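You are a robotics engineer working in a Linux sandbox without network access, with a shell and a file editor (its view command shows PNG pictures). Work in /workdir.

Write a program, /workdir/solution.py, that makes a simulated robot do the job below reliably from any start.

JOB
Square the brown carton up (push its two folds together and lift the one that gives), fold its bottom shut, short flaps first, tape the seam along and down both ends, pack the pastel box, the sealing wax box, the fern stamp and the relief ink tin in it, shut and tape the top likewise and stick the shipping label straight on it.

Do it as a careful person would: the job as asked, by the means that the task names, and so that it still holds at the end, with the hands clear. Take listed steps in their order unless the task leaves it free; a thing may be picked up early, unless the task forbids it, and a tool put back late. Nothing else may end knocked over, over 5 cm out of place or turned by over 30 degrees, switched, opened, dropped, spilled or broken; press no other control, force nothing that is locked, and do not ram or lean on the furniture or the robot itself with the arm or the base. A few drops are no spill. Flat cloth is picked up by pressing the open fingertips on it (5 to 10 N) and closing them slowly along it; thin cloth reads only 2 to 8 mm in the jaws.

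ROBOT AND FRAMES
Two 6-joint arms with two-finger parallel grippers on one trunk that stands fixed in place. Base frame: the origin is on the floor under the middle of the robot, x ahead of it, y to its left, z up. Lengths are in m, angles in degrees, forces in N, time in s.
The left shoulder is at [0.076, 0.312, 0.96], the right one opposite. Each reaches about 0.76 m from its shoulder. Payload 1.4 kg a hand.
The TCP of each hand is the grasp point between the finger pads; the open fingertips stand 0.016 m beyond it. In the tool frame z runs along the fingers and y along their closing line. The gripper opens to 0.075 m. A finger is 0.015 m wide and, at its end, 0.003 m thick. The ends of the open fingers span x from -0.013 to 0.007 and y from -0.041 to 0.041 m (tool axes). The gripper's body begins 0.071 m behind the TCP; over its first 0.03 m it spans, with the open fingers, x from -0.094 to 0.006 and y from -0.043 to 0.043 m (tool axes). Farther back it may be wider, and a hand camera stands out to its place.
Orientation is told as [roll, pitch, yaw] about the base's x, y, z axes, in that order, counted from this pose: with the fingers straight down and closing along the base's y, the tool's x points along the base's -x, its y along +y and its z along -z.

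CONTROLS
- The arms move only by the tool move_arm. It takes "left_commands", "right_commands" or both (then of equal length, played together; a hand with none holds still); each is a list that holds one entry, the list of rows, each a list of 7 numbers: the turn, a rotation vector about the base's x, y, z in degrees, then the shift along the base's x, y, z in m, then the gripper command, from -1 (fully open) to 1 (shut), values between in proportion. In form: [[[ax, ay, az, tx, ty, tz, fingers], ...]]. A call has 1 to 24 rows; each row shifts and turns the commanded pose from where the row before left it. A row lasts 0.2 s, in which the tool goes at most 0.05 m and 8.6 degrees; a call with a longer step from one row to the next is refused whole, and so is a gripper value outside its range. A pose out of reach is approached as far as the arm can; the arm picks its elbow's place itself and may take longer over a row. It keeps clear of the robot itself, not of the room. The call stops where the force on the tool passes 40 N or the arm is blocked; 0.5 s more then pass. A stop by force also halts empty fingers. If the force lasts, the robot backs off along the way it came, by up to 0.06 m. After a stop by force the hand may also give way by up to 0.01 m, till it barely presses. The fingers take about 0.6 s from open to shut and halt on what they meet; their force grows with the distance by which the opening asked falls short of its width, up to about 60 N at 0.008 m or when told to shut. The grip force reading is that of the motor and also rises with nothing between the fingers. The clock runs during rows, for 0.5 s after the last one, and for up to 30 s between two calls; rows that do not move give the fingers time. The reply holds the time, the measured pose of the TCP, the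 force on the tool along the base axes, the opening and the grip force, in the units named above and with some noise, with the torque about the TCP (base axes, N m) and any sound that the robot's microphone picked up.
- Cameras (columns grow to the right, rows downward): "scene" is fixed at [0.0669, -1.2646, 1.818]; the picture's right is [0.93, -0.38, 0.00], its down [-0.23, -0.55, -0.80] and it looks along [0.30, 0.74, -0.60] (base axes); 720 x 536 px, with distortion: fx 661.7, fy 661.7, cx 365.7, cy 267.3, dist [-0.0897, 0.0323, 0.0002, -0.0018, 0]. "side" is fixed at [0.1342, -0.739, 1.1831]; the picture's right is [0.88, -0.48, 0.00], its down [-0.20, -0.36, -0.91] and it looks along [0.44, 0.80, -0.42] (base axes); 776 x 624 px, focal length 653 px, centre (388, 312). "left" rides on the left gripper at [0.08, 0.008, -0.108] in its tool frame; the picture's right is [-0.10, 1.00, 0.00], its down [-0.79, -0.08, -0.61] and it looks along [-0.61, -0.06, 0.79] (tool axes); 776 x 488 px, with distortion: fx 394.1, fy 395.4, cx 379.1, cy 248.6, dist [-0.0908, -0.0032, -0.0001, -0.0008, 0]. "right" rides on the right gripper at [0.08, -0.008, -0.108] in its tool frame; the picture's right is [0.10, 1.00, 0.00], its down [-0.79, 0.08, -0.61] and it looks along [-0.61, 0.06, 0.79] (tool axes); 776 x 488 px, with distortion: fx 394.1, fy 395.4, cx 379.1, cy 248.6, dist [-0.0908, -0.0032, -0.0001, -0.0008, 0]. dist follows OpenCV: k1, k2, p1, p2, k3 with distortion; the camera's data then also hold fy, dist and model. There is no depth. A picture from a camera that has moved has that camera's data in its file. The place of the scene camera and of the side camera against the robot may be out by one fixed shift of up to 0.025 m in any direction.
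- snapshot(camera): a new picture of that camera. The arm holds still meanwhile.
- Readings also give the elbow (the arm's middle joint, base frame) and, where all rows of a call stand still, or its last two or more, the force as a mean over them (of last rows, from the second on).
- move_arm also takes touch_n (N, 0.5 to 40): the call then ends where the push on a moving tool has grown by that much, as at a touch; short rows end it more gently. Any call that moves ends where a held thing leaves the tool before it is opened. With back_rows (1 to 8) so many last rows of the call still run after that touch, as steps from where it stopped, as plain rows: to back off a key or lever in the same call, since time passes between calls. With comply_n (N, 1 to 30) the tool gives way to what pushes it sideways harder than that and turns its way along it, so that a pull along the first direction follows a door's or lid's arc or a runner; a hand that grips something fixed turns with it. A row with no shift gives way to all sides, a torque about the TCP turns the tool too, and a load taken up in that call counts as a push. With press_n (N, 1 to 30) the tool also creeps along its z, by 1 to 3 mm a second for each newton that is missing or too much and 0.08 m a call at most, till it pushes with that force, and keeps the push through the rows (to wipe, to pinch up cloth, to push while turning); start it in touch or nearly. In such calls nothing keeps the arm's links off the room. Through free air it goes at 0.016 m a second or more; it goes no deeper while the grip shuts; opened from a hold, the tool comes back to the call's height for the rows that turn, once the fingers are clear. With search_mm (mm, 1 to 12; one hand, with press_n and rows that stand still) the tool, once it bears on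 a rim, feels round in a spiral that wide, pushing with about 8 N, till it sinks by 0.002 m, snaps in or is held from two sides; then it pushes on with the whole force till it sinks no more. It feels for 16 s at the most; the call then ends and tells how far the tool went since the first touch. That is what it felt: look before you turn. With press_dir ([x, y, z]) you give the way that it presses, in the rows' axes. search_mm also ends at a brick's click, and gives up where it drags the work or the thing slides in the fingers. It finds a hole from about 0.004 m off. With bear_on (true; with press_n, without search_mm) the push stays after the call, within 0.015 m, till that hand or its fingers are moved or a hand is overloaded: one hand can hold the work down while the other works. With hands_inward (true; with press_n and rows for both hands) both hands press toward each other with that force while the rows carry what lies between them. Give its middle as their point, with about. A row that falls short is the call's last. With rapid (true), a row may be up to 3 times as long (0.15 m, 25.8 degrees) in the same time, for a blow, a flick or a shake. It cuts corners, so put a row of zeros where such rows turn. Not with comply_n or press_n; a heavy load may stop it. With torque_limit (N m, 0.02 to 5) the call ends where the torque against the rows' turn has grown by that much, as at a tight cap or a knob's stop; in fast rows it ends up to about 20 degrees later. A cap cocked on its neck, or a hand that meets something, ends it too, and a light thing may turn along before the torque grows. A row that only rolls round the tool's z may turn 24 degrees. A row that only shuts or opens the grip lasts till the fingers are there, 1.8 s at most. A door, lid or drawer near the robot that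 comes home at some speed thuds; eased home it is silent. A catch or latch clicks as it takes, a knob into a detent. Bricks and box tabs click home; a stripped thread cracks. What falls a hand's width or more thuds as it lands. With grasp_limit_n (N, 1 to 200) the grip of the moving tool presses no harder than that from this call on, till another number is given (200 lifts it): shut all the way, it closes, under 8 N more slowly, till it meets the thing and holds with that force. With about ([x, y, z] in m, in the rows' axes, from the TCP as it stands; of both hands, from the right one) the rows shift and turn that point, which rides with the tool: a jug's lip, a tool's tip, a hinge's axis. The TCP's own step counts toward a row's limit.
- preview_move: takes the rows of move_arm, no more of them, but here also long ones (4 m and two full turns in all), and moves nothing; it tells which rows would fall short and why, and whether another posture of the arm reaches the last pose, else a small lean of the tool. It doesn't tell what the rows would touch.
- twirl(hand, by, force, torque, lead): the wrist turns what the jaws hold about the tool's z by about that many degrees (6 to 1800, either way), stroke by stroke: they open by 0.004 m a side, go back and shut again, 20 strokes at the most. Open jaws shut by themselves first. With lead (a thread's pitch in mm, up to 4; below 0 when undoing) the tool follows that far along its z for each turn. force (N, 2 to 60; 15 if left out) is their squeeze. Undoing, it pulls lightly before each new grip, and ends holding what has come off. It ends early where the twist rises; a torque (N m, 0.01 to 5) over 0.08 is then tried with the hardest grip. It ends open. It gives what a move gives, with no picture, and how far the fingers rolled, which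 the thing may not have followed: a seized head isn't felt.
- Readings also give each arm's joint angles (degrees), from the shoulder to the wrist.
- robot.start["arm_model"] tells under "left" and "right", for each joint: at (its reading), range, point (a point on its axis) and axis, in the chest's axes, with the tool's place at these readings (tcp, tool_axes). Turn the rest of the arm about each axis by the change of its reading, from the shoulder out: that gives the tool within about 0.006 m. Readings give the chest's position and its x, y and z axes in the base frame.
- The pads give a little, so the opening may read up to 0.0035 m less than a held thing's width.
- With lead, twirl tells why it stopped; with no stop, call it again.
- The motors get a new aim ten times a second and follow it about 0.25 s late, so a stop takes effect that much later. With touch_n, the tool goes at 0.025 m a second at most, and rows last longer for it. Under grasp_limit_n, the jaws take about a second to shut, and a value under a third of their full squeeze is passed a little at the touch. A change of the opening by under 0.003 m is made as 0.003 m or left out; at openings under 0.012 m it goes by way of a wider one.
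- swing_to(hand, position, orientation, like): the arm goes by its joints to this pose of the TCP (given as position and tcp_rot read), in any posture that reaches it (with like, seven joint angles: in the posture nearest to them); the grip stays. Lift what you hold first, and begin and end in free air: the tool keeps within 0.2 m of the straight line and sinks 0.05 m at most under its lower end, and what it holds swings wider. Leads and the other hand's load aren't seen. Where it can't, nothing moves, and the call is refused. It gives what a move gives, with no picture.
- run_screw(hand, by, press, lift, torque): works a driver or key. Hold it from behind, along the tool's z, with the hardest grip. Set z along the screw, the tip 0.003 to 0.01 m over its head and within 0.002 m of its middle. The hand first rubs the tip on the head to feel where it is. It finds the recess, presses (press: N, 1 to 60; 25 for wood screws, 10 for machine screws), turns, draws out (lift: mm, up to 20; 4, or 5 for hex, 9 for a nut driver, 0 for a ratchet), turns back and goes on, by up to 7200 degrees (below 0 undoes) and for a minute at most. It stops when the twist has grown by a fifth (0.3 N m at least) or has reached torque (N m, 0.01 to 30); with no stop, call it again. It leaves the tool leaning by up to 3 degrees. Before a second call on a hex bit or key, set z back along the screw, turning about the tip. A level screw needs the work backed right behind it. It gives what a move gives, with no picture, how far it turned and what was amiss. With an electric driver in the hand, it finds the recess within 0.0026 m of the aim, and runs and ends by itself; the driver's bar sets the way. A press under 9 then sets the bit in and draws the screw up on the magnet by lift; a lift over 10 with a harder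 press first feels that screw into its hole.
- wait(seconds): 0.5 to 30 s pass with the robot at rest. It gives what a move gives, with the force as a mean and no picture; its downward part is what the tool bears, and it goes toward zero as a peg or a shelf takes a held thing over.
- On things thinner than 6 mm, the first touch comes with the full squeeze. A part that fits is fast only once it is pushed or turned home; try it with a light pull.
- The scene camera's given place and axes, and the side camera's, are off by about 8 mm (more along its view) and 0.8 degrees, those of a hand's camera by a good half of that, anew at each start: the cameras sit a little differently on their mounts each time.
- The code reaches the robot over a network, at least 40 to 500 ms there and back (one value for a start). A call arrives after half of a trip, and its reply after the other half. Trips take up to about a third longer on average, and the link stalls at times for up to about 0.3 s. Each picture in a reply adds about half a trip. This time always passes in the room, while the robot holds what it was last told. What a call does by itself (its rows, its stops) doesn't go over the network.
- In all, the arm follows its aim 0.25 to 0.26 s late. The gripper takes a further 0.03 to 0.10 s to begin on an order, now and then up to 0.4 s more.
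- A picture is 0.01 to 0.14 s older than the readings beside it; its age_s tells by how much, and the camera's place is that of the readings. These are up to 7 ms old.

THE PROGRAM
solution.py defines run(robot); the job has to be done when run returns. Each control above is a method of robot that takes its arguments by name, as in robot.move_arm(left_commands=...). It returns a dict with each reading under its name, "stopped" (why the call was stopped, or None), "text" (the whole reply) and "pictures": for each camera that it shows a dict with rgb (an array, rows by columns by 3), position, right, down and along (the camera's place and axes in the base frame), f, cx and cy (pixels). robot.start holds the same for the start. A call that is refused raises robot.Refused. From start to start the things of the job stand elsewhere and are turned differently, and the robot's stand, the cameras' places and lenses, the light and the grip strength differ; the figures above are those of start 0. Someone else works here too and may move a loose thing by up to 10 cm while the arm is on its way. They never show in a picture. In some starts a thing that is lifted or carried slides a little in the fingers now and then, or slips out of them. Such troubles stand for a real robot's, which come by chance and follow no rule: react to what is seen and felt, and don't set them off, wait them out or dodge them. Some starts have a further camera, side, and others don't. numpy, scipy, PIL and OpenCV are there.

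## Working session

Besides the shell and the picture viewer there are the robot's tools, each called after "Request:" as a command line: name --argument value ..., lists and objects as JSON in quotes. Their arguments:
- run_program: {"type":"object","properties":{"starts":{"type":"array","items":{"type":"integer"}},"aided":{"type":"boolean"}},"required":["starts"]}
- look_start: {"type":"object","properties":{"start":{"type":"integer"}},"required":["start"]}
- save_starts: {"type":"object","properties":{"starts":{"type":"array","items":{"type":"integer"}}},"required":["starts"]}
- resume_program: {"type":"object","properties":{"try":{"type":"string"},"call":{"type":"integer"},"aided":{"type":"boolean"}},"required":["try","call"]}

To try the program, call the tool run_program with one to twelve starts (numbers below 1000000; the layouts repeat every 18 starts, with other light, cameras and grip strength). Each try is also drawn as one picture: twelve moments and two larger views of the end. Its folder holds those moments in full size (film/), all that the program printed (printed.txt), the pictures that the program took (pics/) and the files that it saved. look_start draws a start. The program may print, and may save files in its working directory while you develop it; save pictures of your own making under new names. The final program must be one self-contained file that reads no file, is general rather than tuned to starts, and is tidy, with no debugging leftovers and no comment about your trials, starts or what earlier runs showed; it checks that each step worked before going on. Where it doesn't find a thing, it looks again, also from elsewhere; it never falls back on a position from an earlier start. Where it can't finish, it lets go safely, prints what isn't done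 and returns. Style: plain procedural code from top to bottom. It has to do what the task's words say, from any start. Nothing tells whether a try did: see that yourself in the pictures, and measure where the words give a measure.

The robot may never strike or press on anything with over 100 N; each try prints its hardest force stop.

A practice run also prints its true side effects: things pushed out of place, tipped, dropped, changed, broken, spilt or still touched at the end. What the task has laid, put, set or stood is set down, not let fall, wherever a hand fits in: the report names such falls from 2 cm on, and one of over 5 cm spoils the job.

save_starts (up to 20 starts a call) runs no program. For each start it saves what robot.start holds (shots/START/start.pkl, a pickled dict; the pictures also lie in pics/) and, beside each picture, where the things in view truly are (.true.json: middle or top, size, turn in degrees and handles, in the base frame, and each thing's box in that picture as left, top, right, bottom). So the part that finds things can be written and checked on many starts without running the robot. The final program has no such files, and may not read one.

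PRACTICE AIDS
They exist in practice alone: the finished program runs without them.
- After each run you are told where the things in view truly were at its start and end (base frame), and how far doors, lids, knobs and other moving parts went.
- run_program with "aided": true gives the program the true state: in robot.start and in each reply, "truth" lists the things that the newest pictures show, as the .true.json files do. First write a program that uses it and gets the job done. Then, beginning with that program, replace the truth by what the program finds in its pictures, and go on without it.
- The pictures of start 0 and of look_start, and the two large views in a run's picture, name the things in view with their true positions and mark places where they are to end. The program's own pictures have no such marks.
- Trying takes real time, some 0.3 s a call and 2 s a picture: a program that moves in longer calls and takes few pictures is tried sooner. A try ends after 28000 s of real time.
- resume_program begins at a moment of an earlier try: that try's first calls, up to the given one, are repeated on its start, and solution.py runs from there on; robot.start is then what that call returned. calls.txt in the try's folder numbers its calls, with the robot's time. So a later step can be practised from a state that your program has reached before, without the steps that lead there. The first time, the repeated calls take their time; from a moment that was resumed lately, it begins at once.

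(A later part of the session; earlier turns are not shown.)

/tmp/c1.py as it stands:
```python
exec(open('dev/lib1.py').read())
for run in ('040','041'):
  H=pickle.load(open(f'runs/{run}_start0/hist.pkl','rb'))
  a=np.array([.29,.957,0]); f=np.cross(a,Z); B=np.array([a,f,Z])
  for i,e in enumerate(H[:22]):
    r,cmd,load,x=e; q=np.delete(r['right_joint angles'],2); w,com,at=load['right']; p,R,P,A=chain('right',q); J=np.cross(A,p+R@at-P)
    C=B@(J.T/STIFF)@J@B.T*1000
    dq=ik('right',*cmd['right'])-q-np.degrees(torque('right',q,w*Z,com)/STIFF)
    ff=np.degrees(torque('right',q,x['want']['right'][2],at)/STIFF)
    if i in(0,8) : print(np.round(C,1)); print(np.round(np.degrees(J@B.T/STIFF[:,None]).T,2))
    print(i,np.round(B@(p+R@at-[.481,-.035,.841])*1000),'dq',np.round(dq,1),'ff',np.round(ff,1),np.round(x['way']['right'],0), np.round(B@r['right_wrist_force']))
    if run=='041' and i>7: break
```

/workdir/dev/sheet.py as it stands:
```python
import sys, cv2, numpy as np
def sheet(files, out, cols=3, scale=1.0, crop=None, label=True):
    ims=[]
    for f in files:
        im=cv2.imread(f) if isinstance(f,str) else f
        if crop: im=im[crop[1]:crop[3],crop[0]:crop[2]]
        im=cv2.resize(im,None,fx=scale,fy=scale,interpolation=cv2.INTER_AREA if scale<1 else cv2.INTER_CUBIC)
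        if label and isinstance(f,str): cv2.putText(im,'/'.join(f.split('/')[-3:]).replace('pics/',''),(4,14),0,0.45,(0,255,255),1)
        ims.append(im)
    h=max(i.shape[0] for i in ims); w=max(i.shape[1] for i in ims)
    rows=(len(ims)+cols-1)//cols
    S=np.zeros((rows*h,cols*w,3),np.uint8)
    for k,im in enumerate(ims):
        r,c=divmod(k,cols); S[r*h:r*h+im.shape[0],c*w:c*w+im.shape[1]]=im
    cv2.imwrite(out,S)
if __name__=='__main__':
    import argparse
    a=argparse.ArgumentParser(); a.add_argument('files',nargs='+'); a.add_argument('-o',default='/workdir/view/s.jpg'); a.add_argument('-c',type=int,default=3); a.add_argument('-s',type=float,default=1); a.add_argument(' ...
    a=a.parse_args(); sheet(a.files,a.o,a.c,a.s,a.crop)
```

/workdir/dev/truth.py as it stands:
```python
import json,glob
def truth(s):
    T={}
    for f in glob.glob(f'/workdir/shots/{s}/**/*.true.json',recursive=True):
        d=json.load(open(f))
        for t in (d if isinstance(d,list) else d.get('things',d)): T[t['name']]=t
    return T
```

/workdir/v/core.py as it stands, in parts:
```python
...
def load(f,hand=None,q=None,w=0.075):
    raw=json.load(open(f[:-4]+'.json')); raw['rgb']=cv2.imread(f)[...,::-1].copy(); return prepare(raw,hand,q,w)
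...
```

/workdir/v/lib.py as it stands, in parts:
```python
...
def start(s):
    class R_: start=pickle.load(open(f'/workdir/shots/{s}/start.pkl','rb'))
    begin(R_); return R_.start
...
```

```bash
cd /workdir; cat p/2_vision.py; cat p/9_dev.py; cat x/c1.py; cat dev/mk
```

```text
# ---------------------------------------------------------------- the things

LONG, SHORT, CARD = 0.105, 0.07, 0.0035  # half the carton's length and width between creases; its card
LONG_CREASE, SHORT_CREASE, FLAP = 0.0507, 0.0467, 0.0712  # creases from the carton's middle; flap length
TUBE, BODY = LONG_CREASE + FLAP, 0.0535  # half the carton's height with flaps out, and with flaps shut
BLUE, BROWN = np.array([4.39, 4.6, 4.81]), np.array([5.06, 4.86, 4.54])  # table and card, as log RGB
GOODS = {"relief ink tin": (0.05, 0.05, 0.035), "pastel box": (0.085, 0.048, 0.022),
         "sealing wax box": (0.075, 0.036, 0.02), "fern stamp": (0.056, 0.044, 0.024)}


def carton_solids(carton=None):
    """Walls and flaps of the carton.  Its spot is under its middle, with its y along the long walls.

    "up" names the end that is up, or is None if it lies with its top end toward the spot's x; "square" is
    the angle between its walls; "flaps" has the angles of the short and the long flaps of either end.
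    """
    carton = carton or g.carton
    if carton is None:
        return []
    square, up = carton["square"], carton["up"]
    slant = np.array([cosd(square), 0, sind(square)])
    across = np.cross(slant, Y)
    if up is None:
        frame, height = np.c_[-Y, X, Z], CARD + SHORT * sind(square)
    else:
        frame = np.c_[-Y, -Z, X] if up == "bottom" else np.c_[-Y, Z, -X]
        height = BODY if carton["flaps"]["top" if up == "bottom" else "bottom"][1] > 45 else TUBE
    middle, R = at(carton["spot"], height * Z), about(Z, carton["spot"][2]) @ frame
    solids = []
    for centre, along, out, is_long in ((-SHORT * slant, X, -Z, 1), (SHORT * slant, -X, Z, 1),
                                        (LONG * X, slant, -across, 0), (-LONG * X, -slant, across, 0)):
        centre = centre + CARD / 2 * out
        length, crease = (LONG, LONG_CREASE) if is_long else (SHORT, SHORT_CREASE)
        solids.append((centre, np.c_[along, Y, out], (length, crease, CARD / 2)))
        for end, way in (("bottom", -Y), ("top", Y)):
            angle = carton["flaps"][end][is_long]
            flap = way * cosd(angle) - out * sind(angle)
            solids.append((centre + crease * way + FLAP / 2 * flap, np.c_[along, flap, np.cross(along, flap)],
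                           (length - CARD, FLAP / 2, CARD / 2)))
    return [(middle + R @ centre, R @ frame, np.array(half)) for centre, frame, half in solids]


def surroundings(but=()):
    """All that stands on the table besides the carton, and the table, as solids."""
    solids = [block(np.zeros(3), (0.5, 0, -0.5), (1, 1.5, 0.5))]
    if g.board is not None:
        tilt = about(Z, g.board[2]) @ about(Y, 18)
        solids.append((origin(g.board) + tilt @ [0.1, 0, 0.17], tilt, np.array([0.1, 1, 0.2])))
    if g.feeder is not None and "feeder" not in but:
        solids.append(block(g.feeder, (0.03, 0, 0.038), (0.075, 0.06, 0.038)))
    if g.gun is not None and "gun" not in but:
        solids += [block(g.gun, (0.065, 0, 0.023), (0.065, 0.012, 0.023)),
                   block(g.gun, (0.22, 0.015, 0.03), (0.088, 0.064, 0.03))]
    for name, spot in g.goods.items():
        if name not in but:
            solids.append(block(spot, GOODS[name] * Z / 2, np.array(GOODS[name]) / 2))
    return solids


# ---------------------------------------------------------------- seeing

def camera_pose(picture, arm=None, error=None):
    """Where a picture was truly taken from: the camera's place, and its right, down and along as columns."""
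    hand, (place_told, axes_told) = picture["hand"], picture["told"]
    if hand is None:
        error = g.scene_error if error is None else error
        return place_told + error[:3], rot(error[3:]) @ axes_told
    arm, q = arm or g.arm[hand], picture["q"]
    p, R, _, _ = forward(hand, q + joint_error(arm, q, picture["weight"]) - 0.1 * picture["way"])
    return p + arm["shift"] + R @ (place_told + arm["mount"][:3]), R @ rot(arm["mount"][3:]) @ axes_told


def pixel(picture, P, pose=None):
    eye, R = pose or picture["pose"]
    d = (P - eye) @ R
    return picture["centre"] + picture["f"] * d[..., :2] / np.maximum(d[..., 2:], 0.01)


def sample(image, uv):
    grid = uv.reshape(-1, uv.shape[-2], 2).astype(np.float32)
    rows = [cv2.remap(image, grid[i:i + 30000], None, cv2.INTER_LINEAR) for i in range(0, len(grid), 30000)]
    return np.concatenate(rows).reshape(uv.shape[:-1] + image.shape[2:])


def finger_solid(width, side):
    """Corners of a finger's hull in the tool frame."""
    return np.array([(x, side * (width / 2 + y), z) for x, y, z in (
        (0.009, -0.002, 0.018), (-0.013, -0.002, 0.018), (0.009, 0.006, 0.018), (-0.013, 0.006, 0.018),
        (0.009, -0.002, -0.06), (0.009, 0.03, -0.055), (-0.094, -0.002, -0.06), (-0.094, 0.024, -0.06))])


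def develop(raw, camera):
    """A picture without distortion, in logarithms, with a mask of what the robot itself leaves open.

    A camera's colour cast is taken from the blue table in its first picture.
    """
    hand = camera if camera in SIDE else None
    f = raw["f"] * (0.92 if hand else 1)
    lens = np.array([[raw["f"], 0, raw["cx"]], [0, raw.get("fy", raw["f"]), raw["cy"]], [0, 0, 1.0]])
    ideal = np.array([[f, 0, raw["cx"]], [0, f, raw["cy"]], [0, 0, 1.0]])
    rgb = cv2.undistort(np.maximum(raw["rgb"], 1), lens, np.array(raw.get("dist", [0] * 5), float), None, ideal)
    told = np.array(raw["position"], float), np.c_[raw["right"], raw["down"], raw["along"]]
    picture = {"camera": camera, "hand": hand, "f": f, "centre": ideal[:2, 2], "told": told,
               "log": cv2.GaussianBlur(np.log(rgb.astype(np.float32) + 10), (0, 0), 0.7)}
    hidden = cv2.dilate((rgb.max(2) == 0).astype(np.uint8), np.ones((9, 9)))
    if hand:
        p, R = read_pose(hand)
        picture.update(told=((told[0] - p) @ R, R.T @ told[1]), q=joints(hand), way=g.way[hand],
                       weight=g.load[hand][0], width=opening(hand))
        rail = np.array(list(itertools.product((-0.094, 0.009), (-0.06, 0.06), (-0.066, -0.09))))
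        for corners in (finger_solid(opening(hand), 1), finger_solid(opening(hand), -1), rail):
            uv = pixel(picture, corners, picture["told"])
            cv2.fillConvexPoly(hidden, cv2.convexHull(uv.astype(np.int32)), 1)
    picture["pose"] = camera_pose(picture)
    for other in set(SIDE) - {hand}:
        P, radii = balls(other, *measured(other))
        depths = (P - picture["pose"][0]) @ picture["pose"][1][:, 2]
        for uv, depth, radius in zip(pixel(picture, P), depths, radii):
            if depth > 0.1:
                cv2.circle(hidden, (int(uv[0]), int(uv[1])), int(f * (radius + 0.008) / depth), 1, -1)
    picture["open"] = 1 - hidden.astype(np.float32)
    if camera not in g.cast:
        colour, visible = seen(picture, grid(np.array([0.48, -0.1, 0]), (0.25, 0.45), 0.005))
        colour = colour[visible & (colour[..., 2] > 4.2)]
        blueness = colour[:, 2] - colour[:, 0]
        g.cast[camera] = np.median(colour[blueness > np.percentile(blueness, 70)], 0) - BLUE
    picture["log"] -= g.cast[camera].astype(np.float32)
    return picture


def shoot(camera):
    g.reply = {**g.reply, **g.robot.snapshot(camera=camera)}
    return develop(g.reply["pictures"][camera], camera)


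def grid(spot, half, cell, height=0):
    """Points of a level raster around a spot; rows run along its x, columns along its y."""
    x, y = (np.arange(-round(h / cell), round(h / cell) + 1) * cell for h in half)
    return at(spot, np.stack(np.broadcast_arrays(x[:, None], y, height), -1))


def seen(picture, P):
    """Colour at points, and whether they are in sight."""
    uv = pixel(picture, P)
    return sample(picture["log"], uv), sample(picture["open"], uv) > 0.9


def tint(colour):
    return np.stack([colour[..., 0] - colour[..., 1], colour[..., 1] - colour[..., 2]], -1)


def like(colour, model, spread=(0.13, 0.22), darker=0.7):
    """How much colours look like a model colour that may lie in shade, from 0 to 1."""
    shade = np.minimum(colour.mean(-1) - model.mean() + darker, 0) / 0.4
    return np.exp(-(((tint(colour) - tint(model)) / spread) ** 2).sum(-1) - shade ** 2).astype(np.float32)


def is_blue(colour):
    return (colour[..., 2] - colour[..., 0] > 0.22) & (colour[..., 1] > colour[..., 0] + 0.05) & (colour[..., 2] > 4.3)


def crosses(eye, P, solids):
    """Whether the lines of sight through points meet a solid."""
    met = np.zeros(len(P), bool)
    for middle, R, half in solids:
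        start, ray = (eye - middle) @ R, (P - eye) @ R + 1e-12
        a, b = (-half - start) / ray, (half - start) / ray
        met |= np.minimum(a, b).max(1) < np.maximum(a, b).min(1)
    return met


def outline(solids, eye, step=0.008):
    """Points on the solids' outline as seen from an eye: places, outward normals, numbers of their solids."""
    found = []
    for number, (middle, R, half) in enumerate(solids):
        view = (eye - middle) @ R
        for k, a, b in itertools.product(range(3), (1, -1), (1, -1)):
            i, j = (k + 1) % 3, (k + 2) % 3
            if (a * view[i] > half[i]) != (b * view[j] > half[j]) and half[k] > step / 2:
                edge = a * half[i] * R[:, i] + b * half[j] * R[:, j]
                normal = unit(np.cross(R[:, k], middle + edge - eye))
                for t in np.linspace(-half[k], half[k], int(2 * half[k] / step) + 2)[1:-1]:
                    found.append(np.r_[middle + edge + t * R[:, k], normal * np.sign(normal @ edge), number])
    P, N, numbers = np.split(np.array(found), (3, 6), 1)
    outer = ~np.any([crosses(eye, P + d * N, solids) for d in (0.0005, 0.005, 0.009)], 0)
    return P[outer], N[outer], numbers[outer, 0].astype(int)


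def flatten(picture, P, N):
    """Outline points and their normals in the picture."""
    uv = pixel(picture, P)
    n = unit((pixel(picture, P + 0.001 * np.cross(N, P - picture["pose"][0])) - uv)[:, ::-1] * [1, -1] + 1e-9)
    return uv, n * np.sign(((pixel(picture, P + 0.001 * N) - uv) * n).sum(1))[:, None]


def edges(picture, inside, P, N, reach):
    """Seeks each outline point's edge along its normal: (found, in sight, pixels, normals).

    inside tells for each pixel how much it looks like the thing.
    """
    uv, n = flatten(picture, P, N)
    t = np.arange(-reach - 5, reach + 5.1, 0.5)
    line, aside = uv[:, None] + t[:, None] * n[:, None], n[:, None, ::-1] * [1, -1]
    colour = np.mean([sample(picture["log"], line + s * aside) for s in (-1.5, 0, 1.5)], 0)
    own, free = sample(inside, line), sample(picture["open"], line)
    change = colour[:, 12:-8] - colour[:, 8:-12]
    contrast = norm(tint(change)) + 0.25 * np.abs(change.mean(2))
    score = contrast * np.maximum(own[:, 2:-18], own[:, 5:-15]) * (1 - 0.8 * own[:, 18:-2])
    score *= np.minimum(free[:, :-20], free[:, 20:]) * np.exp(-(t[10:-10] / (1.5 * reach)) ** 2)
    peak = score.argmax(1)
    near = contrast * (np.abs(np.arange(score.shape[1]) - peak[:, None]) <= 4)
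    weight = np.maximum(near - near.max(1, keepdims=True) / 2, 0) + 1e-9
    found = (score.max(1) > 0.03) & (peak > 0) & (peak < score.shape[1] - 1)
    in_sight = free[:, len(t) // 2 - 10:len(t) // 2 + 11].min(1) > 0.9
    return found, in_sight, uv + (weight @ t[10:-10] / weight.sum(1))[:, None] * n, n


def viewpoints(hand, points, near, far):
    """Safe poses from which a hand's camera looks at points: poses, joints and the share of points in sight."""
    heading, lean, roll, away = np.random.default_rng(0).uniform((-150, 0, -115, near), (150, 58, 115, far),
                                                                 (3000, 4)).T
    sight = leaning(heading, lean, roll)
    eye, R = points.mean(0) - away[:, None] * sight[..., 2], sight @ about(Y, 23.5)
    p = eye - R @ [0.08, 0, -0.108]
    q = joints_for(hand, p, R)
    good = np.flatnonzero(slack(q) > 9)
    other = balls(OTHER[hand], *g.want[OTHER[hand]])
    good = good[clearance(hand, (p[good], R[good]), surroundings() + carton_solids(), other) > 0.05]
    up, aside, depth = np.moveaxis((points - eye[good, None]) @ R[good] @ about(Y, -37.5), -1, 0)
    up, aside = up / depth, np.abs(aside / depth)
    shown = (up < 0.6) & ((up > 0.1) & (aside < 0.9) | (up > -0.35) & (aside < 0.19))
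    return p[good], R[good], q[good], shown.mean(1)


def park(*hands):
    """Draws hands back toward their shoulders, out of the scene camera's way."""
    eye = np.array(g.robot.start["pictures"]["scene"]["position"])
    sight = eye + np.linspace(0.3, 1, 30)[:, None] * ([0.44, -0.08, 0.8] - eye)
    goals = {}
    for hand in hands:
        heading = SIDE[hand] * np.arange(0, 71, 10.0)
        p, R = shoulder(hand) + apply(about(Z, heading), [0.21, 0, 0.03]), leaning(heading, 5)
        gap = norm(balls(hand, p, R)[0][:, :, None] - sight).min((1, 2))
        gap = np.minimum(np.minimum(gap, 0.3), 5 * clearance(hand, (p, R), surroundings()))
        best = np.argmax(gap - 0.0005 * np.abs(heading))
        goals[hand] = p[best], R[best]
    travel(**goals, jaws=dict.fromkeys(hands, 0.075))


# ---------------------------------------------------------------- first look round

def find_table(pictures):
    """The blue table: a spot at the right end of its front edge, with x across it."""
    P = grid(np.array([0.4, -0.1, 0]), (0.55, 0.8), 0.005)
    blue = np.any([is_blue(colour) & visible for colour, visible in (seen(p, P) for p in pictures)], 0)
    P = P[cv2.morphologyEx(blue.astype(np.uint8), cv2.MORPH_OPEN, np.ones((4, 4))) > 0]
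    if len(P) < 1500:
        raise Trouble("the table is not in sight")
    fits = []
    for yaw in np.arange(-60, 60, 0.5):
        depth, along, _ = (P @ about(Z, yaw)).T
        front = np.percentile(depth, 0.4)
        near = depth < front + 0.025
        fits.append((near.sum() * (front > 0.05), yaw, front, np.percentile(along[depth < front + 0.4], 0.2)))
    _, yaw, front, right = max(fits)
    return np.r_[(about(Z, yaw) @ [front - 0.003, right, 0])[:2], yaw]


def find_flat_carton(picture):
    """Finds the flat carton as a card-coloured oblong on the table."""
    best = (0,)
    for yaw in g.table[2] + np.arange(-45, 46, 3):
        P = grid(np.r_[at(g.table, (0.2, 0.45, 0))[:2], yaw], (0.42, 0.56), 0.005, 0.01)
        colour, visible = seen(picture, P)
        card = like(colour, BROWN) * (within(g.table, P)[..., 0] > -0.01)
        card = np.where(visible, card - 0.3 - is_blue(colour), 0).astype(np.float32)
        score = 2 * cv2.boxFilter(card, -1, (70, 49), normalize=False)
        score -= cv2.boxFilter(card, -1, (76, 55), normalize=False)
        i, j = np.unravel_index(score[28:-28, 38:-38].argmax(), (len(P) - 56, P.shape[1] - 76))
        best = max(best, (score[i + 28, j + 38], *P[i + 28, j + 38, :2], yaw))
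    if best[0] < 700:
        raise Trouble("the flat carton is not in sight")
    return np.array(best[1:])


def flat_carton(spot):
    return {"spot": spot, "up": None, "square": 2, "flaps": {"bottom": (0, 0), "top": (0, 0)}}


def look_round(hand, count=8):
    """Pictures of the flat carton from postures as unlike each other as can be."""
    points = outline(carton_solids(), at(g.carton["spot"], Z), 0.03)[0]
    p, R, q, share = viewpoints(hand, points, 0.33, 0.56)
    good = np.flatnonzero(share > min(0.6, np.sort(share)[-4 * count]))
    chosen = [share.argmax()]
    while len(chosen) < count:
        apart = norm((q[good, None] - q[chosen]) * [1, 1, 1, 1, 1.2, 0.5]).min(1)
        chosen.append(good[(apart * share[good]).argmax()])
    pictures = []
    while chosen:
        i = chosen.pop(np.abs(q[chosen] - g.q[hand]).max(1).argmin())
        travel(**{hand: (p[i], R[i])})
        pictures.append(shoot(hand))
    park(hand)
    return pictures


# ================================================================ development harness
import pickle, os, copy, glob, time, traceback
np.set_printoptions(precision=3, suppress=True, linewidth=200)
D = SimpleNamespace(f=None, seen={}, step=0, skip=0, shots=0, quiet=False, first={})
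def log(*a): print(*a, file=D.f, flush=True)
def ints(v): return ','.join(str(int(round(x))) for x in v)
def state(): return copy.deepcopy({k: v for k, v in g.__dict__.items() if k not in ('robot', 'reply')})
def T(name): return D.seen.get(name)
def note(r):
    for t in r.get('truth', []) or []: D.seen[t['name']] = t; D.first.setdefault(t['name'], t)
    extra = [l[:170] for l in r['text'].split('\n') if l and not l.startswith(('t:', 'left_', 'right_', 'chest', 'left joints allow', 'right joints allow', 'stops so far', 'picture', 'truth'))]
    if extra and r.get('t', 0) > 0: log('   TEXT', extra)
class Proxy:
    def __init__(o, r): o.r = r; o.start = r.start; o.Refused = r.Refused
    def __getattr__(o, name):
        def call(**k):
            r = getattr(o.r, name)(**k); note(r)
            if name == 'snapshot':
                raw = dict(r['pictures'][k['camera']]); raw['rgb'] = cv2.imencode('.png', raw['rgb'])[1]
                pickle.dump((k['camera'], raw, {a: b for a, b in {**g.reply, **r}.items() if a not in ('pictures', 'text')}, state(), dict(D.seen)), open(f'shot{D.shots:03d}.pkl', 'wb')); log('   shot', D.shots, k['camera']); D.shots += 1
            if name == 'swing_to': log('   SWING', k['hand'])
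            return r
        return call
def brief(h):
    p, R = measured(h); c, C, F = g.want[h]; w = opening(h)
    return f"{h[0].upper()} {ints(p*1000)} e{ints((p-c)*1000)}/{norm(rotvec(R@C.T)):.0f} F{ints(force(h))} m{slack(g.q[h]):.0f}" + (f' w{w*1000:.1f}' if 0 < w < 0.07 else '')
def true_carton():
    tr = [t for t in g.reply.get('truth', []) or [] if t['name'].startswith('brown carton') and 'centre' in t]
    w = [t['now'] if 'back' not in t['name'] else 180 - t['now'] for t in tr if t['name'].endswith('wall')]
    if len(tr) < 3: return None
    th = D.th = np.mean(w) if w else getattr(D, 'th', 90); e = np.array([cosd(th), 0, sind(th)]); m = np.array([-sind(th), 0, cosd(th)]); L = []; M = []; fl = {}
    W = {'front': (0*X, -Z), 'right': (0.105*X+0.07*e, -m), 'back': (0.14*e, Z), 'left': (-0.105*X+0.07*e, m)}
    for t in tr:
        k = t['name'].split()[2:] or ['front', 'wall']; c, o = W[k[0]]; c = c + 0.00175*o
        if k[1] == 'wall':
            L.append(c); M.append(t['centre'])
            if 'axis' in t: L.append(c-0.1*Y); M.append(np.array(t['centre'])+0.1*np.array(t['axis']))
        else:
            s = Y if k[1] == 'top' else -Y; p = c+s*(0.0507 if k[0] in ('front', 'back') else 0.0467); fl[k[0][0]+k[1][0]] = t['now']
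            L += [p, p+0.0356*(s*cosd(t['now'])-o*sind(t['now']))]; M += [t['pivot'], t['centre']]
    L = np.array(L); M = np.array(M); R = Rotation.align_vectors(M-M.mean(0), L-L.mean(0))[0].as_matrix()
    return M.mean(0)-R@L.mean(0)+R@(0.07*e), R, th, fl
def truth_line():
    t = true_carton()
    if t is None: return ''
    c, R, th, fl = t; up = max(abs(R[2, 1]), abs(R[2, 2]))
    return f" | c{ints(c*1000)} psi{wrap(azimuth(R[:,0])+90):.0f} th{th:.0f} " + (f'tilt{np.degrees(np.arccos(min(1,up))):.0f} ' if up < 0.9985 else '') + ' '.join(f'{k}{a:.0f}' for k, a in sorted(fl.items()) if min(abs(a), abs(a-90)) > 2.5)
_go = go
def go(left=None, right=None, **k):
    try: _go(left, right, **k)
    finally:
        hands = [h for h, t in (('left', left), ('right', right)) if t is not None or h in (k.get('jaws') or {})]
        line = truth_line(); log(f"t{g.reply['t']:.1f}", *map(brief, hands), line if line != getattr(D, 'line', '') else ''); D.line = line
_route = route
def route(*a):
    r = _route(*a)
    if r[0] > 0.004: log(f'   lack {a[0]} {r[0]*1000:.0f}')
    return r
_begin = begin
def begin(robot):
    D.f = open('log.txt', 'w'); D.no = int(os.getcwd().split('start')[-1].split('_')[0]); D.t0 = time.time(); note(robot.start); _begin(Proxy(robot))
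    if robot.start['t'] > 0:
        for f in sorted(glob.glob(f'/workdir/runs/*_start{D.no}/mark*.pkl'), reverse=True):
            t, pos, step, st, seen, first = pickle.load(open(f, 'rb'))
            if abs(t-robot.start['t']) < 0.35 and all(np.abs(np.array(pos[h])-robot.start[h+'_position']).max() < 0.002 for h in SIDE):
                g.__dict__.update(st); D.skip = step; D.seen = {**seen, **D.seen}; D.first = first; log('resumed', f); break
        else: log('NO MATCH'); raise SystemExit
def steps(*names):
    for name in names:
        def wrapped(*a, _f=globals()[name], _n=name, **k):
            if D.quiet: return _f(*a, **k)
            D.step += 1
            if D.step < D.skip: return
            if D.step > getattr(D, 'last', 999): raise SystemExit
            pickle.dump((g.reply['t'], {h: g.reply[h+'_position'] for h in SIDE}, D.step, state(), D.seen, D.first), open(f'mark{D.step:02d}.pkl', 'wb'))
            log(f"== {D.step} {_n} {' '.join(x for x in a if isinstance(x, str))} t={g.reply['t']:.1f} real={time.time()-D.t0:.0f}"); D.quiet = True
            try: return _f(*a, **k)
            except Exception: log('FAIL', traceback.format_exc(limit=-4)); raise
            finally: D.quiet = False
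        globals()[name] = wrapped
def run(robot):
    begin(robot); park('left','right'); pic=shoot('scene'); g.table=find_table([pic]); g.carton=flat_carton(find_flat_carton(pic)); log(g.table,g.carton)
    g.board=np.r_[at(g.table,(0.39,0.4,0))[:2],g.table[2]]; g.keep=1
    global surroundings; s0=surroundings; surroundings=lambda but=():s0()+[block(np.zeros(3),(0.5,0,0.04),(1,1,0.04))]
    for h in SIDE: look_round(h)
    shoot('scene'); log('real',time.time()-D.t0)
    if D.no==18: g.command['left']=(g.command['left'][0]+[0.01,0.01,0.01],g.command['left'][1]); rejoin('left'); log(read_pose('left')[0],g.command['left'][0]); go(left=g.want['left'])
#!/bin/bash
# dev/mk [extra file]: dev build; dev/mk final: final build
cd /workdir
if [ "$1" = final ]; then cat p/[1-8]_*.py > solution.py; else cat p/[1-8]_*.py p/9_dev.py ${1:+x/$1.py} > solution.py; fi
python3 -m py_compile solution.py
```

```bash
cd /workdir; cat v/lib.py v/mock.py v/core.py v/model.py; ls runs | tail -8; ls runs/066_start18; cut -c1-260 runs/066_start18/log.txt | head -70
```

```text
import sys,pickle,glob,json,time,os
sys.path.insert(0,'/workdir/dev')
from truth import truth
from sheet import sheet
for f in sorted(glob.glob('/workdir/p/[1-8]*.py')): exec(compile(open(f).read(),f,'exec'))
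np.set_printoptions(precision=3,suppress=True,linewidth=170)
def start(s):
    class R_: start=pickle.load(open(f'/workdir/shots/{s}/start.pkl','rb'))
    begin(R_); return R_.start
def bgr(L): return np.clip(np.exp(L)-10,0,255).astype(np.uint8)[...,::-1].copy()
def dots(im,uv,col,r=1):
    for p in np.reshape(uv,(-1,2)): cv2.circle(im,tuple(int(round(x*8)) for x in np.clip(p,-999,3000)),int(8*r),col,-1,cv2.LINE_AA,3)
    return im
import sys,os,pickle,numpy as np,importlib.util
sys.path.insert(0,'/workdir/dev'); from truth import truth
for s in map(int,sys.argv[1:]):
    d=f'/tmp/mock_start{s}'; os.makedirs(d,exist_ok=True); os.chdir(d)
    spec=importlib.util.spec_from_file_location('sol','/workdir/solution.py'); S=importlib.util.module_from_spec(spec); spec.loader.exec_module(S)
    class Robot:
        class Refused(Exception): pass
        def __init__(o): o.start=pickle.load(open(f'/workdir/shots/{s}/start.pkl','rb')); o.r=dict(o.start); o.r['text']=''
        def move_arm(o,**k):
            for h in ('left','right'):
                if h+'_commands' in k:
                    p,R=S.pose_of(h,S.g.q[h]); p,R=S.forward(h,S.g.q[h])[:2]; o.r[h+'_position']=p; o.r[h+'_tcp_rot']=S.Rotation.from_matrix(R@S.DOWN).as_euler('xyz',degrees=True); o.r['t']+=0.2*len(k[h+'_commands'][0])+0.7
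            return dict(o.r)
        def snapshot(o,camera): return dict(pictures=o.r['pictures'],text='x')
        def wait(o,seconds): return dict(o.r)
    S.run(Robot()); print(s,''.join(l for l in open('log.txt') if any(k in l for k in ('lack','FAIL','real'))),S.g.reply['t'])
import sys; sys.path.insert(0,'/workdir/dev')
from lib1 import *
import json,glob
from truth import truth
from scipy.ndimage import map_coordinates
def prepare(raw,hand=None,q=None,w=0.075):
    K=np.array([[raw['f'],0,raw['cx']],[0,raw.get('fy',raw['f']),raw['cy']],[0,0,1.]]); N=K.copy(); N[0,0]=N[1,1]=raw['f']*(0.92 if hand else 1)
    rgb=cv2.undistort(np.maximum(raw['rgb'],1),K,np.array(raw.get('dist',np.zeros(5)),float),None,N)
    pic=dict(rgb=rgb,f=N[0,0],c=N[:2,2],o=np.array(raw['position'],float),M=np.c_[raw['right'],raw['down'],raw['along']],hand=hand,q=q)
    pic['log']=cv2.GaussianBlur(np.log(rgb.astype(np.float32)+10),(0,0),0.7)
    hid=cv2.dilate((rgb.max(2)==0).astype(np.uint8),np.ones((9,9)))
    if hand:
        p,R=fk(hand,q); pic['mount']=(R.T@(pic['o']-p),R.T@pic['M'])
        for s in (-1,1):
            P=[(x,s*(w/2+y),z) for x,y,z in ((0.009,-0.003,0.018),(-0.013,-0.003,0.018),(0.009,0.006,0.018),(-0.013,0.006,0.018),(0.009,-0.003,-0.06),(0.009,0.031,-0.055),(-0.094,-0.003,-0.055),(-0.094,0.031,-0.055))]
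            cv2.fillConvexPoly(hid,cv2.convexHull(pixel(pic,p+np.array(P)@R.T).astype(np.int32)),1)
        P=[(x,y,z) for x in (-0.094,0.009) for y in (-0.06,0.06) for z in (-0.064,-0.09)]
        cv2.fillConvexPoly(hid,cv2.convexHull(pixel(pic,p+np.array(P)@R.T).astype(np.int32)),1)
    pic['open']=1-hid.astype(np.float32)
    return pic
def pixel(pic,P,pose=None):
    o,M=pose or (pic['o'],pic['M']); d=(P-o)@M
    return pic['c']+pic['f']*d[...,:2]/np.maximum(d[...,2:],0.01)
def sample(im,uv):
    s=uv.shape[:-1]; uv=uv.reshape(-1,s[-1],2).astype(np.float32)
    return cv2.remap(im,uv[...,0],uv[...,1],cv2.INTER_LINEAR).reshape(s+im.shape[2:])
def hits(eye,P,solids):
    out=np.zeros(len(P),bool)
    for c,R,h in solids:
        e=(eye-c)@R; d=(P-eye)@R+1e-12; a,b=(-h-e)/d,(h-e)/d
        out|=np.minimum(a,b).max(1)<np.maximum(a,b).min(1)
    return out
def outline(solids,eye,step=0.008):
    P=[];N=[];I=[]
    for m,(c,R,h) in enumerate(solids):
        e=(eye-c)@R
        for k in range(3):
            i,j=(k+1)%3,(k+2)%3
            for a,b in ((1,1),(1,-1),(-1,1),(-1,-1)):
                if (a*e[i]>h[i])!=(b*e[j]>h[j]) and h[k]>step/2:
                    off=a*h[i]*R[:,i]+b*h[j]*R[:,j]; n=unit(np.cross(R[:,k],c+off-eye)); n*=np.sign(n@off)
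                    t=np.linspace(-h[k],h[k],int(2*h[k]/step)+2)[1:-1]
                    P.append(c+off+t[:,None]*R[:,k]); N.append(np.tile(n,(len(t),1))); I+=[m]*len(t)
    P,N,I=np.vstack(P),np.vstack(N),np.array(I)
    keep=~np.any([hits(eye,P+d*N,solids) for d in (0.0005,0.005,0.009)],0)
    return P[keep],N[keep],I[keep]
def tint(L): return np.stack([L[...,0]-L[...,1],L[...,1]-L[...,2]],-1)
def likeness(pic,colour):
    t=tint(pic['log'])-tint(colour); v=pic['log'].mean(2)-colour.mean()
    return np.exp(-(t[...,0]/0.13)**2-(t[...,1]/0.22)**2-(np.minimum(v+0.7,0)/0.4)**2).astype(np.float32)
def normals(pic,P,N):
    uv=pixel(pic,P); T=np.cross(N,P-pic['o']); t=pixel(pic,P+0.001*T)-uv; n=t[:,::-1]*[1,-1]; n/=np.linalg.norm(n,axis=1)[:,None]+1e-12
    return uv,n*np.sign(((pixel(pic,P+0.001*N)-uv)*n).sum(1))[:,None]
def edges(pic,P,N,reach):
    uv,n=normals(pic,P,N); t=np.arange(-reach-5,reach+5.1,0.5); G=uv[:,None]+t[:,None]*n[:,None]; side=n[:,None,::-1]*[1,-1]
    L=np.mean([sample(pic['log'],G+s*side) for s in (-1.5,0,1.5)],0); like=sample(pic['like'],G); ok=sample(pic['open'],G)
    grad=np.linalg.norm(tint(L[:,12:-8]-L[:,8:-12]),axis=2)+0.25*np.abs((L[:,12:-8]-L[:,8:-12]).mean(2))
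    score=grad*np.maximum(like[:,2:-18],like[:,5:-15])*(1-0.8*like[:,18:-2])*np.minimum(ok[:,:-20],ok[:,20:])*np.exp(-(t[10:-10]/(1.5*reach))**2)
    k=score.argmax(1); r=np.arange(len(k)); near=np.abs(np.arange(grad.shape[1])-k[:,None])<=4
    w=np.maximum(grad*near-0.5*(grad*near).max(1)[:,None],0)+1e-9; at=w@t[10:-10]/w.sum(1)
    good=(score[r,k]>0.03)&(k>0)&(k<grad.shape[1]-1)
    return good,uv+at[:,None]*n,n,ok[:,len(t)//2]>0.9
def load(f,hand=None,q=None,w=0.075):
    raw=json.load(open(f[:-4]+'.json')); raw['rgb']=cv2.imread(f)[...,::-1].copy(); return prepare(raw,hand,q,w)
def draw(pic,P,uv=None,good=None):
    im=(pic['rgb'][...,::-1]*(0.6+0.4*pic['open'][...,None])).astype(np.uint8).copy()
    for p in pixel(pic,P): cv2.circle(im,tuple(int(round(x*8)) for x in np.clip(p,-999,3000)),8,(0,255,0),-1,cv2.LINE_AA,3)
    if uv is not None:
        for p in uv[good]: cv2.circle(im,tuple(int(round(x*8)) for x in p),6,(0,0,255),-1,cv2.LINE_AA,3)
    return im
def flat(c,yaw): return list(panels(np.array([c[0],c[1],0.7235]),rv(Z*yaw),2).values())
def slide(pic,P,N,reach=48):
    uv,n=normals(pic,P,N); s=np.arange(-reach,reach+1,2.); D=np.stack(np.meshgrid(s,s),-1).reshape(-1,2); best=None
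    soft=cv2.GaussianBlur(pic['like'],(0,0),2)
    for a in (-4,-2,0,2,4):
        u=(uv-pic['c'])@rv(Z*a)[:2,:2].T+pic['c']; i,o=u+D[:,None]-5*n,u+D[:,None]+5*n
        sc=((sample(soft,i)-sample(soft,o))*sample(pic['open'],i)*sample(pic['open'],o)).sum(1); k=sc.argmax()
        if best is None or sc[k]>best[0]: best=(sc[k],u+D[k])
    return best[1],n
from core import *
D=pickle.load(open('/tmp/ident.pkl','rb'))
def grav(h,q):
    p,R,P,A=chain(h,q); M=[(1.5,(P[1]+P[2])/2,1),(1.0,(P[2]+P[3])/2,2),(0.47,P[3],3),(0.4,P[4],4),(0.7,p-0.11*R[:,2]-0.04*R[:,0],5)]
    return np.array([sum(np.cross(A[j],c-P[j])@(-9.81*m*Z) for m,c,k in M if k>=j) for j in range(6)])
B=dict(dq=[3]*6,rot=[.5]*3,t=[4]*3,flex=[.3]*6,play=[.2]*6,base=[20]*3,brot=[2]*3,gain=[1]*6,gplay=[.2]*6)
for s in (2,7):
  for h in ('left','right'):
    V=[v for k,v in D.items() if k[:2]==(s,h) and len(v['P'])>60]
    for v in V: p,R=fk(h,v['q']); v['mt']=(R.T@(v['o']-p),R.T@v['M']); v['g']=grav(h,v['q']); v['dir']=np.sign(ik(h,*v['cmd'])-v['q'])
    def hand(v,x):
        p,R=fk(h,v['q']+x['dq']+x['flex']*v['g']+x['play']*v['dir']+x['gplay']*np.tanh(v['g']/0.2)+x['gain']*(v['q']-[0,30,90,40,90,0])/50); b=np.array([0.06,0.3*(1 if h=='left' else -1),0.92]); Rb=rv(x['brot'])
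        return b+Rb@(p-b)+x['base']*0.001,Rb@R
    def pose(v,x):
        p,R=hand(v,x); return p+R@(x['t']*0.001+v['mt'][0]),R@rv(x['rot'])@v['mt'][1]
    for use in ('base','base brot','base play','base play flex','base brot play flex gain'):
        use=['dq','rot','t']+use.split()
        def full(y):
            x={k:np.zeros(len(b)) for k,b in B.items()}; i=0
            for k in use: x[k]=y[i:i+len(B[k])]*B[k]; i+=len(B[k])
            return x
        n=sum(len(B[k]) for k in use)
        def res(y): x=full(y); return np.concatenate([((pixel(v,v['P'],pose(v,x))-v['uv'])*v['n']).sum(1)[::3] for v in V]+[y])
        sol=least_squares(res,np.zeros(n),loss='soft_l1',f_scale=1,max_nfev=15); x=full(sol.x)
        print(s,h,'%.2f'%np.abs(sol.fun[:-n]).mean(),*[k+' '+','.join('%.*f'%(2 if k in('play','flex') else 0 if k in('t','base') else 1,a) for a in x[k]) for k in use])
    E=np.array([hand(v,x)[0]-v['read'][0] for v in V])*1000; print('   tcp err',E.mean(0).round(),E.std(0).round(),'fk-read',np.abs([fk(h,v['q'])[0]-v['read'][0] for v in V]).max().round(4))
061_start0
062_start0
063_start0
064_start0
066_start18
066_start26
066_start27
066_start31
calls.txt
film
film.png
log.txt
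pics
printed.txt
shot000.pkl
shot001.pkl
shot002.pkl
shot003.pkl
shot004.pkl
shot005.pkl
shot006.pkl
shot007.pkl
shot008.pkl
shot009.pkl
shot010.pkl
shot011.pkl
shot012.pkl
shot013.pkl
shot014.pkl
shot015.pkl
shot016.pkl
shot017.pkl
solution.py
t1.5 L 340,203,936 e0,0,0/0 F0,0,0 m21  | c515,-128,726 psi-21 th2 
t3.1 L 269,301,991 e-1,1,1/0 F0,0,0 m14 
t4.0 R 326,-68,936 e0,0,0/0 F0,0,0 m17 
t8.2 R 128,-500,992 e-4,-3,2/1 F1,1,-2 m14 
   shot 0 scene
[ 0.358 -0.503 -0.5  ] {'spot': array([  0.514,  -0.106, -21.5  ]), 'up': None, 'square': 2, 'flaps': {'bottom': (0, 0), 'top': (0, 0)}}
t10.6 L 268,301,991 e-2,1,1/0 F0,0,0 m14 
t13.0 L 264,128,983 e-1,0,2/0 F1,-1,-1 m46  | c515,-129,726 psi-21 th2 
   shot 1 left
t14.4 L 264,128,983 e-1,-1,2/1 F1,0,-1 m46 
t16.2 L 298,-38,921 e0,-1,-2/0 F0,0,1 m39  | c515,-128,726 psi-21 th2 
   shot 2 left
t17.6 L 298,-39,921 e0,-1,-2/0 F0,0,1 m39 
t20.4 L 390,-23,1057 e1,1,-2/0 F0,0,0 m9 
   shot 3 left
t21.8 L 390,-23,1057 e1,1,-2/0 F0,0,0 m9 
t23.9 L 349,174,993 e0,1,0/0 F1,-1,0 m28  | c515,-128,727 psi-21 th2 
   shot 4 left
t25.2 L 349,174,993 e0,1,0/0 F1,-1,0 m28 
t34.5 L 268,122,987 e0,1,1/1 F-1,0,1 m24  | c515,-129,726 psi-21 th2 
   shot 5 left
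t35.9 L 268,122,987 e0,1,0/1 F-2,0,1 m24 
t37.6 L 359,153,956 e1,1,-2/0 F-3,1,2 m27  | c515,-128,726 psi-21 th2 
   shot 6 left
t39.0 L 360,153,957 e1,1,-2/0 F-3,1,3 m27 
t41.3 L 402,-19,1059 e0,2,-1/0 F-1,0,1 m11 
   shot 7 left
t42.7 L 401,-20,1060 e0,1,0/0 F-1,0,1 m11 
t46.1 L 498,170,983 e1,1,-2/0 F0,0,0 m12  | c515,-128,727 psi-21 th2 
   shot 8 left
t47.5 L 499,170,983 e1,1,-2/0 F0,0,0 m12 
t51.2 L 268,302,991 e-2,2,1/1 F0,0,-2 m14 
t52.3 R 127,-498,991 e-5,-1,1/1 F1,0,0 m14 
   TEXT ["right hand out of reach, approached as far as the arm can: row 9 (row 9: the arm would meet the robot's body; short by 0.004 m and 1.0 degrees)"]
t54.8 R 233,-284,986 e12,-13,2/4 F-1,6,-2 m14  | c515,-129,726 psi-21 th2 
   SWING right
   shot 9 right
t57.0 R 233,-279,987 e12,-8,4/3 F-7,0,1 m14 
   TEXT ["right hand out of reach, approached as far as the arm can: row 3 (row 3: the arm would meet the robot's body; short by 0.006 m and 4.0 degrees)"]
t58.3 R 221,-260,979 e0,-38,13/73 F182,368,-291 m35 
   TEXT ["stopped (right hand): the arm was blocked (arm near the robot's body); the commanded pose is now the measured one"]
   SWING right
   shot 10 right
t60.7 R 207,-246,971 e-14,-24,4/65 F98,288,-272 m35 
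t63.0 R 278,-64,918 e-20,-26,-5/65 F-84,-91,119 m35 
   shot 11 right
t64.4 R 278,-64,918 e-20,-26,-5/65 F-84,-91,119 m35 
   TEXT ['right hand out of reach, approached as far as the arm can: row 1 (row 1: joint 6 at its end (1 is at the shoulder); short by 0.003 m and 3.0 degrees)']
t65.4 R 286,-70,918 e-153,103,-156/29 F-185,-191,291 m12 
   SWING right
   shot 12 right
t68.3 R 440,-175,1071 e0,-1,-3/1 F-1,0,1 m12 
t78.2 R 256,-226,1004 e0,1,1/1 F2,0,-1 m28 
   shot 13 right
t79.6 R 256,-226,1004 e0,1,1/1 F2,0,-1 m28 
t81.3 R 349,-155,1107 e-1,-1,-2/1 F1,0,-1 m12 
   shot 14 right
t82.7 R 349,-155,1107 e-1,-1,-2/1 F1,0,-1 m12 
t85.7 R 413,-392,965 e-1,0,-2/0 F0,0,2 m16  | c515,-128,726 psi-21 th2 
   shot 15 right
t87.2 R 413,-392,965 e-1,0,-2/0 F-1,0,2 m16 
t90.1 R 390,-246,883 e1,3,3/1 F-3,-1,2 m13  | c515,-129,726 psi-21 th2 
   shot 16 right
t91.5 R 390,-246,883 e1,3,3/1 F-2,-1,2 m13 
t98.2 R 131,-495,988 e0,2,-2/1 F0,0,3 m14 
   shot 17 scene
real 153.5726034641266
   SWING left
[0.275 0.31  0.999] [0.275 0.312 1.   ]
t100.4 L 266,303,991 e-4,3,1/1 F0,0,-2 m14 
```

```bash
cd /workdir; for s in 26 27 31; do echo == $s; grep -B1 -A1 -E "TEXT|lack|SWING" runs/066_start$s/log.txt | cut -c1-220; done; cat runs/066_start31/printed.txt | tail -8
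cat > /tmp/a.py <<'E'
exec(open('/workdir/v/lib.py').read())
start(0)
for run,n in (('066_start18',9),('066_start18',10),('066_start18',11)):
    cam,raw,rep,st,seen_=pickle.load(open(f'/workdir/runs/{run}/shot{n:03d}.pkl','rb'))
    print(run,n,st['q']['right'],rep['right_joint angles'],rep['right_position'],rep['right_tcp_rot'])
E
python3 /tmp/a.py
```

```text
== 26
== 27
t53.4 R 128,-498,990 e-4,0,0/1 F1,0,1 m14 
   TEXT ["right hand out of reach, approached as far as the arm can: row 8 (row 8: the arm would meet the robot's body; short by 0.025 m and 7.0 degrees)"]
t55.7 R 210,-352,935 e10,-68,29/20 F17,23,-90 m30 
--
t63.5 R 284,-376,998 e10,-66,26/20 F-3,18,34 m16 
   SWING right
   shot 11 right
== 31
t58.2 R 268,-301,991 e-2,-1,1/1 F0,0,0 m14 
   TEXT ["right hand out of reach, approached as far as the arm can: row 5 (row 5: the arm would meet the robot's body; short by 0.023 m and 6.0 degrees)"]
t59.8 R 170,-247,981 e15,-8,15/6 F8,10,-27 m20 
--
t62.9 R 163,-189,1016 e15,-10,12/7 F4,5,-16 m13 
   SWING right
   shot 10 right
   lack right 9
t63.9 R 148,-180,1005 e0,-1,2/1 F1,1,-3 m13 
    go(**{hand: path[:1]}, by_joints=True)
    ~~^^^^^^^^^^^^^^^^^^^^^^^^^^^^^^^^^^^^
  File "solution.py", line 752, in go
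    try: _go(left, right, **k)
         ~~~^^^^^^^^^^^^^^^^^^
  File "solution.py", line 307, in go
    raise Trouble("a pose is out of reach")
<run_path>.Trouble: a pose is out of reach
066_start18 9 [-49.994 -17.599 142.746  73.888  32.372   4.715] [-49.7, -18.2, 0.0, 141.8, 70.1, 30.8, 8.3] [0.2333, -0.2788, 0.9862] [57.8, 20.8, -54.3]
066_start18 10 [ 14.541 -45.036 139.699  52.021  80.553  10.915] [-34.3, -24.8, 0.0, 141.3, 70.4, 42.5, 11.0] [0.2068, -0.2452, 0.9701] [46.0, 15.0, -41.9]
066_start18 11 [ 55.667  12.816 104.21   53.029 120.417  70.85 ] [47.1, -17.5, 0.0, 145.0, 19.3, 103.1, 115.4] [0.2779, -0.0636, 0.9159] [35.3, 3.6, -71.0]
```

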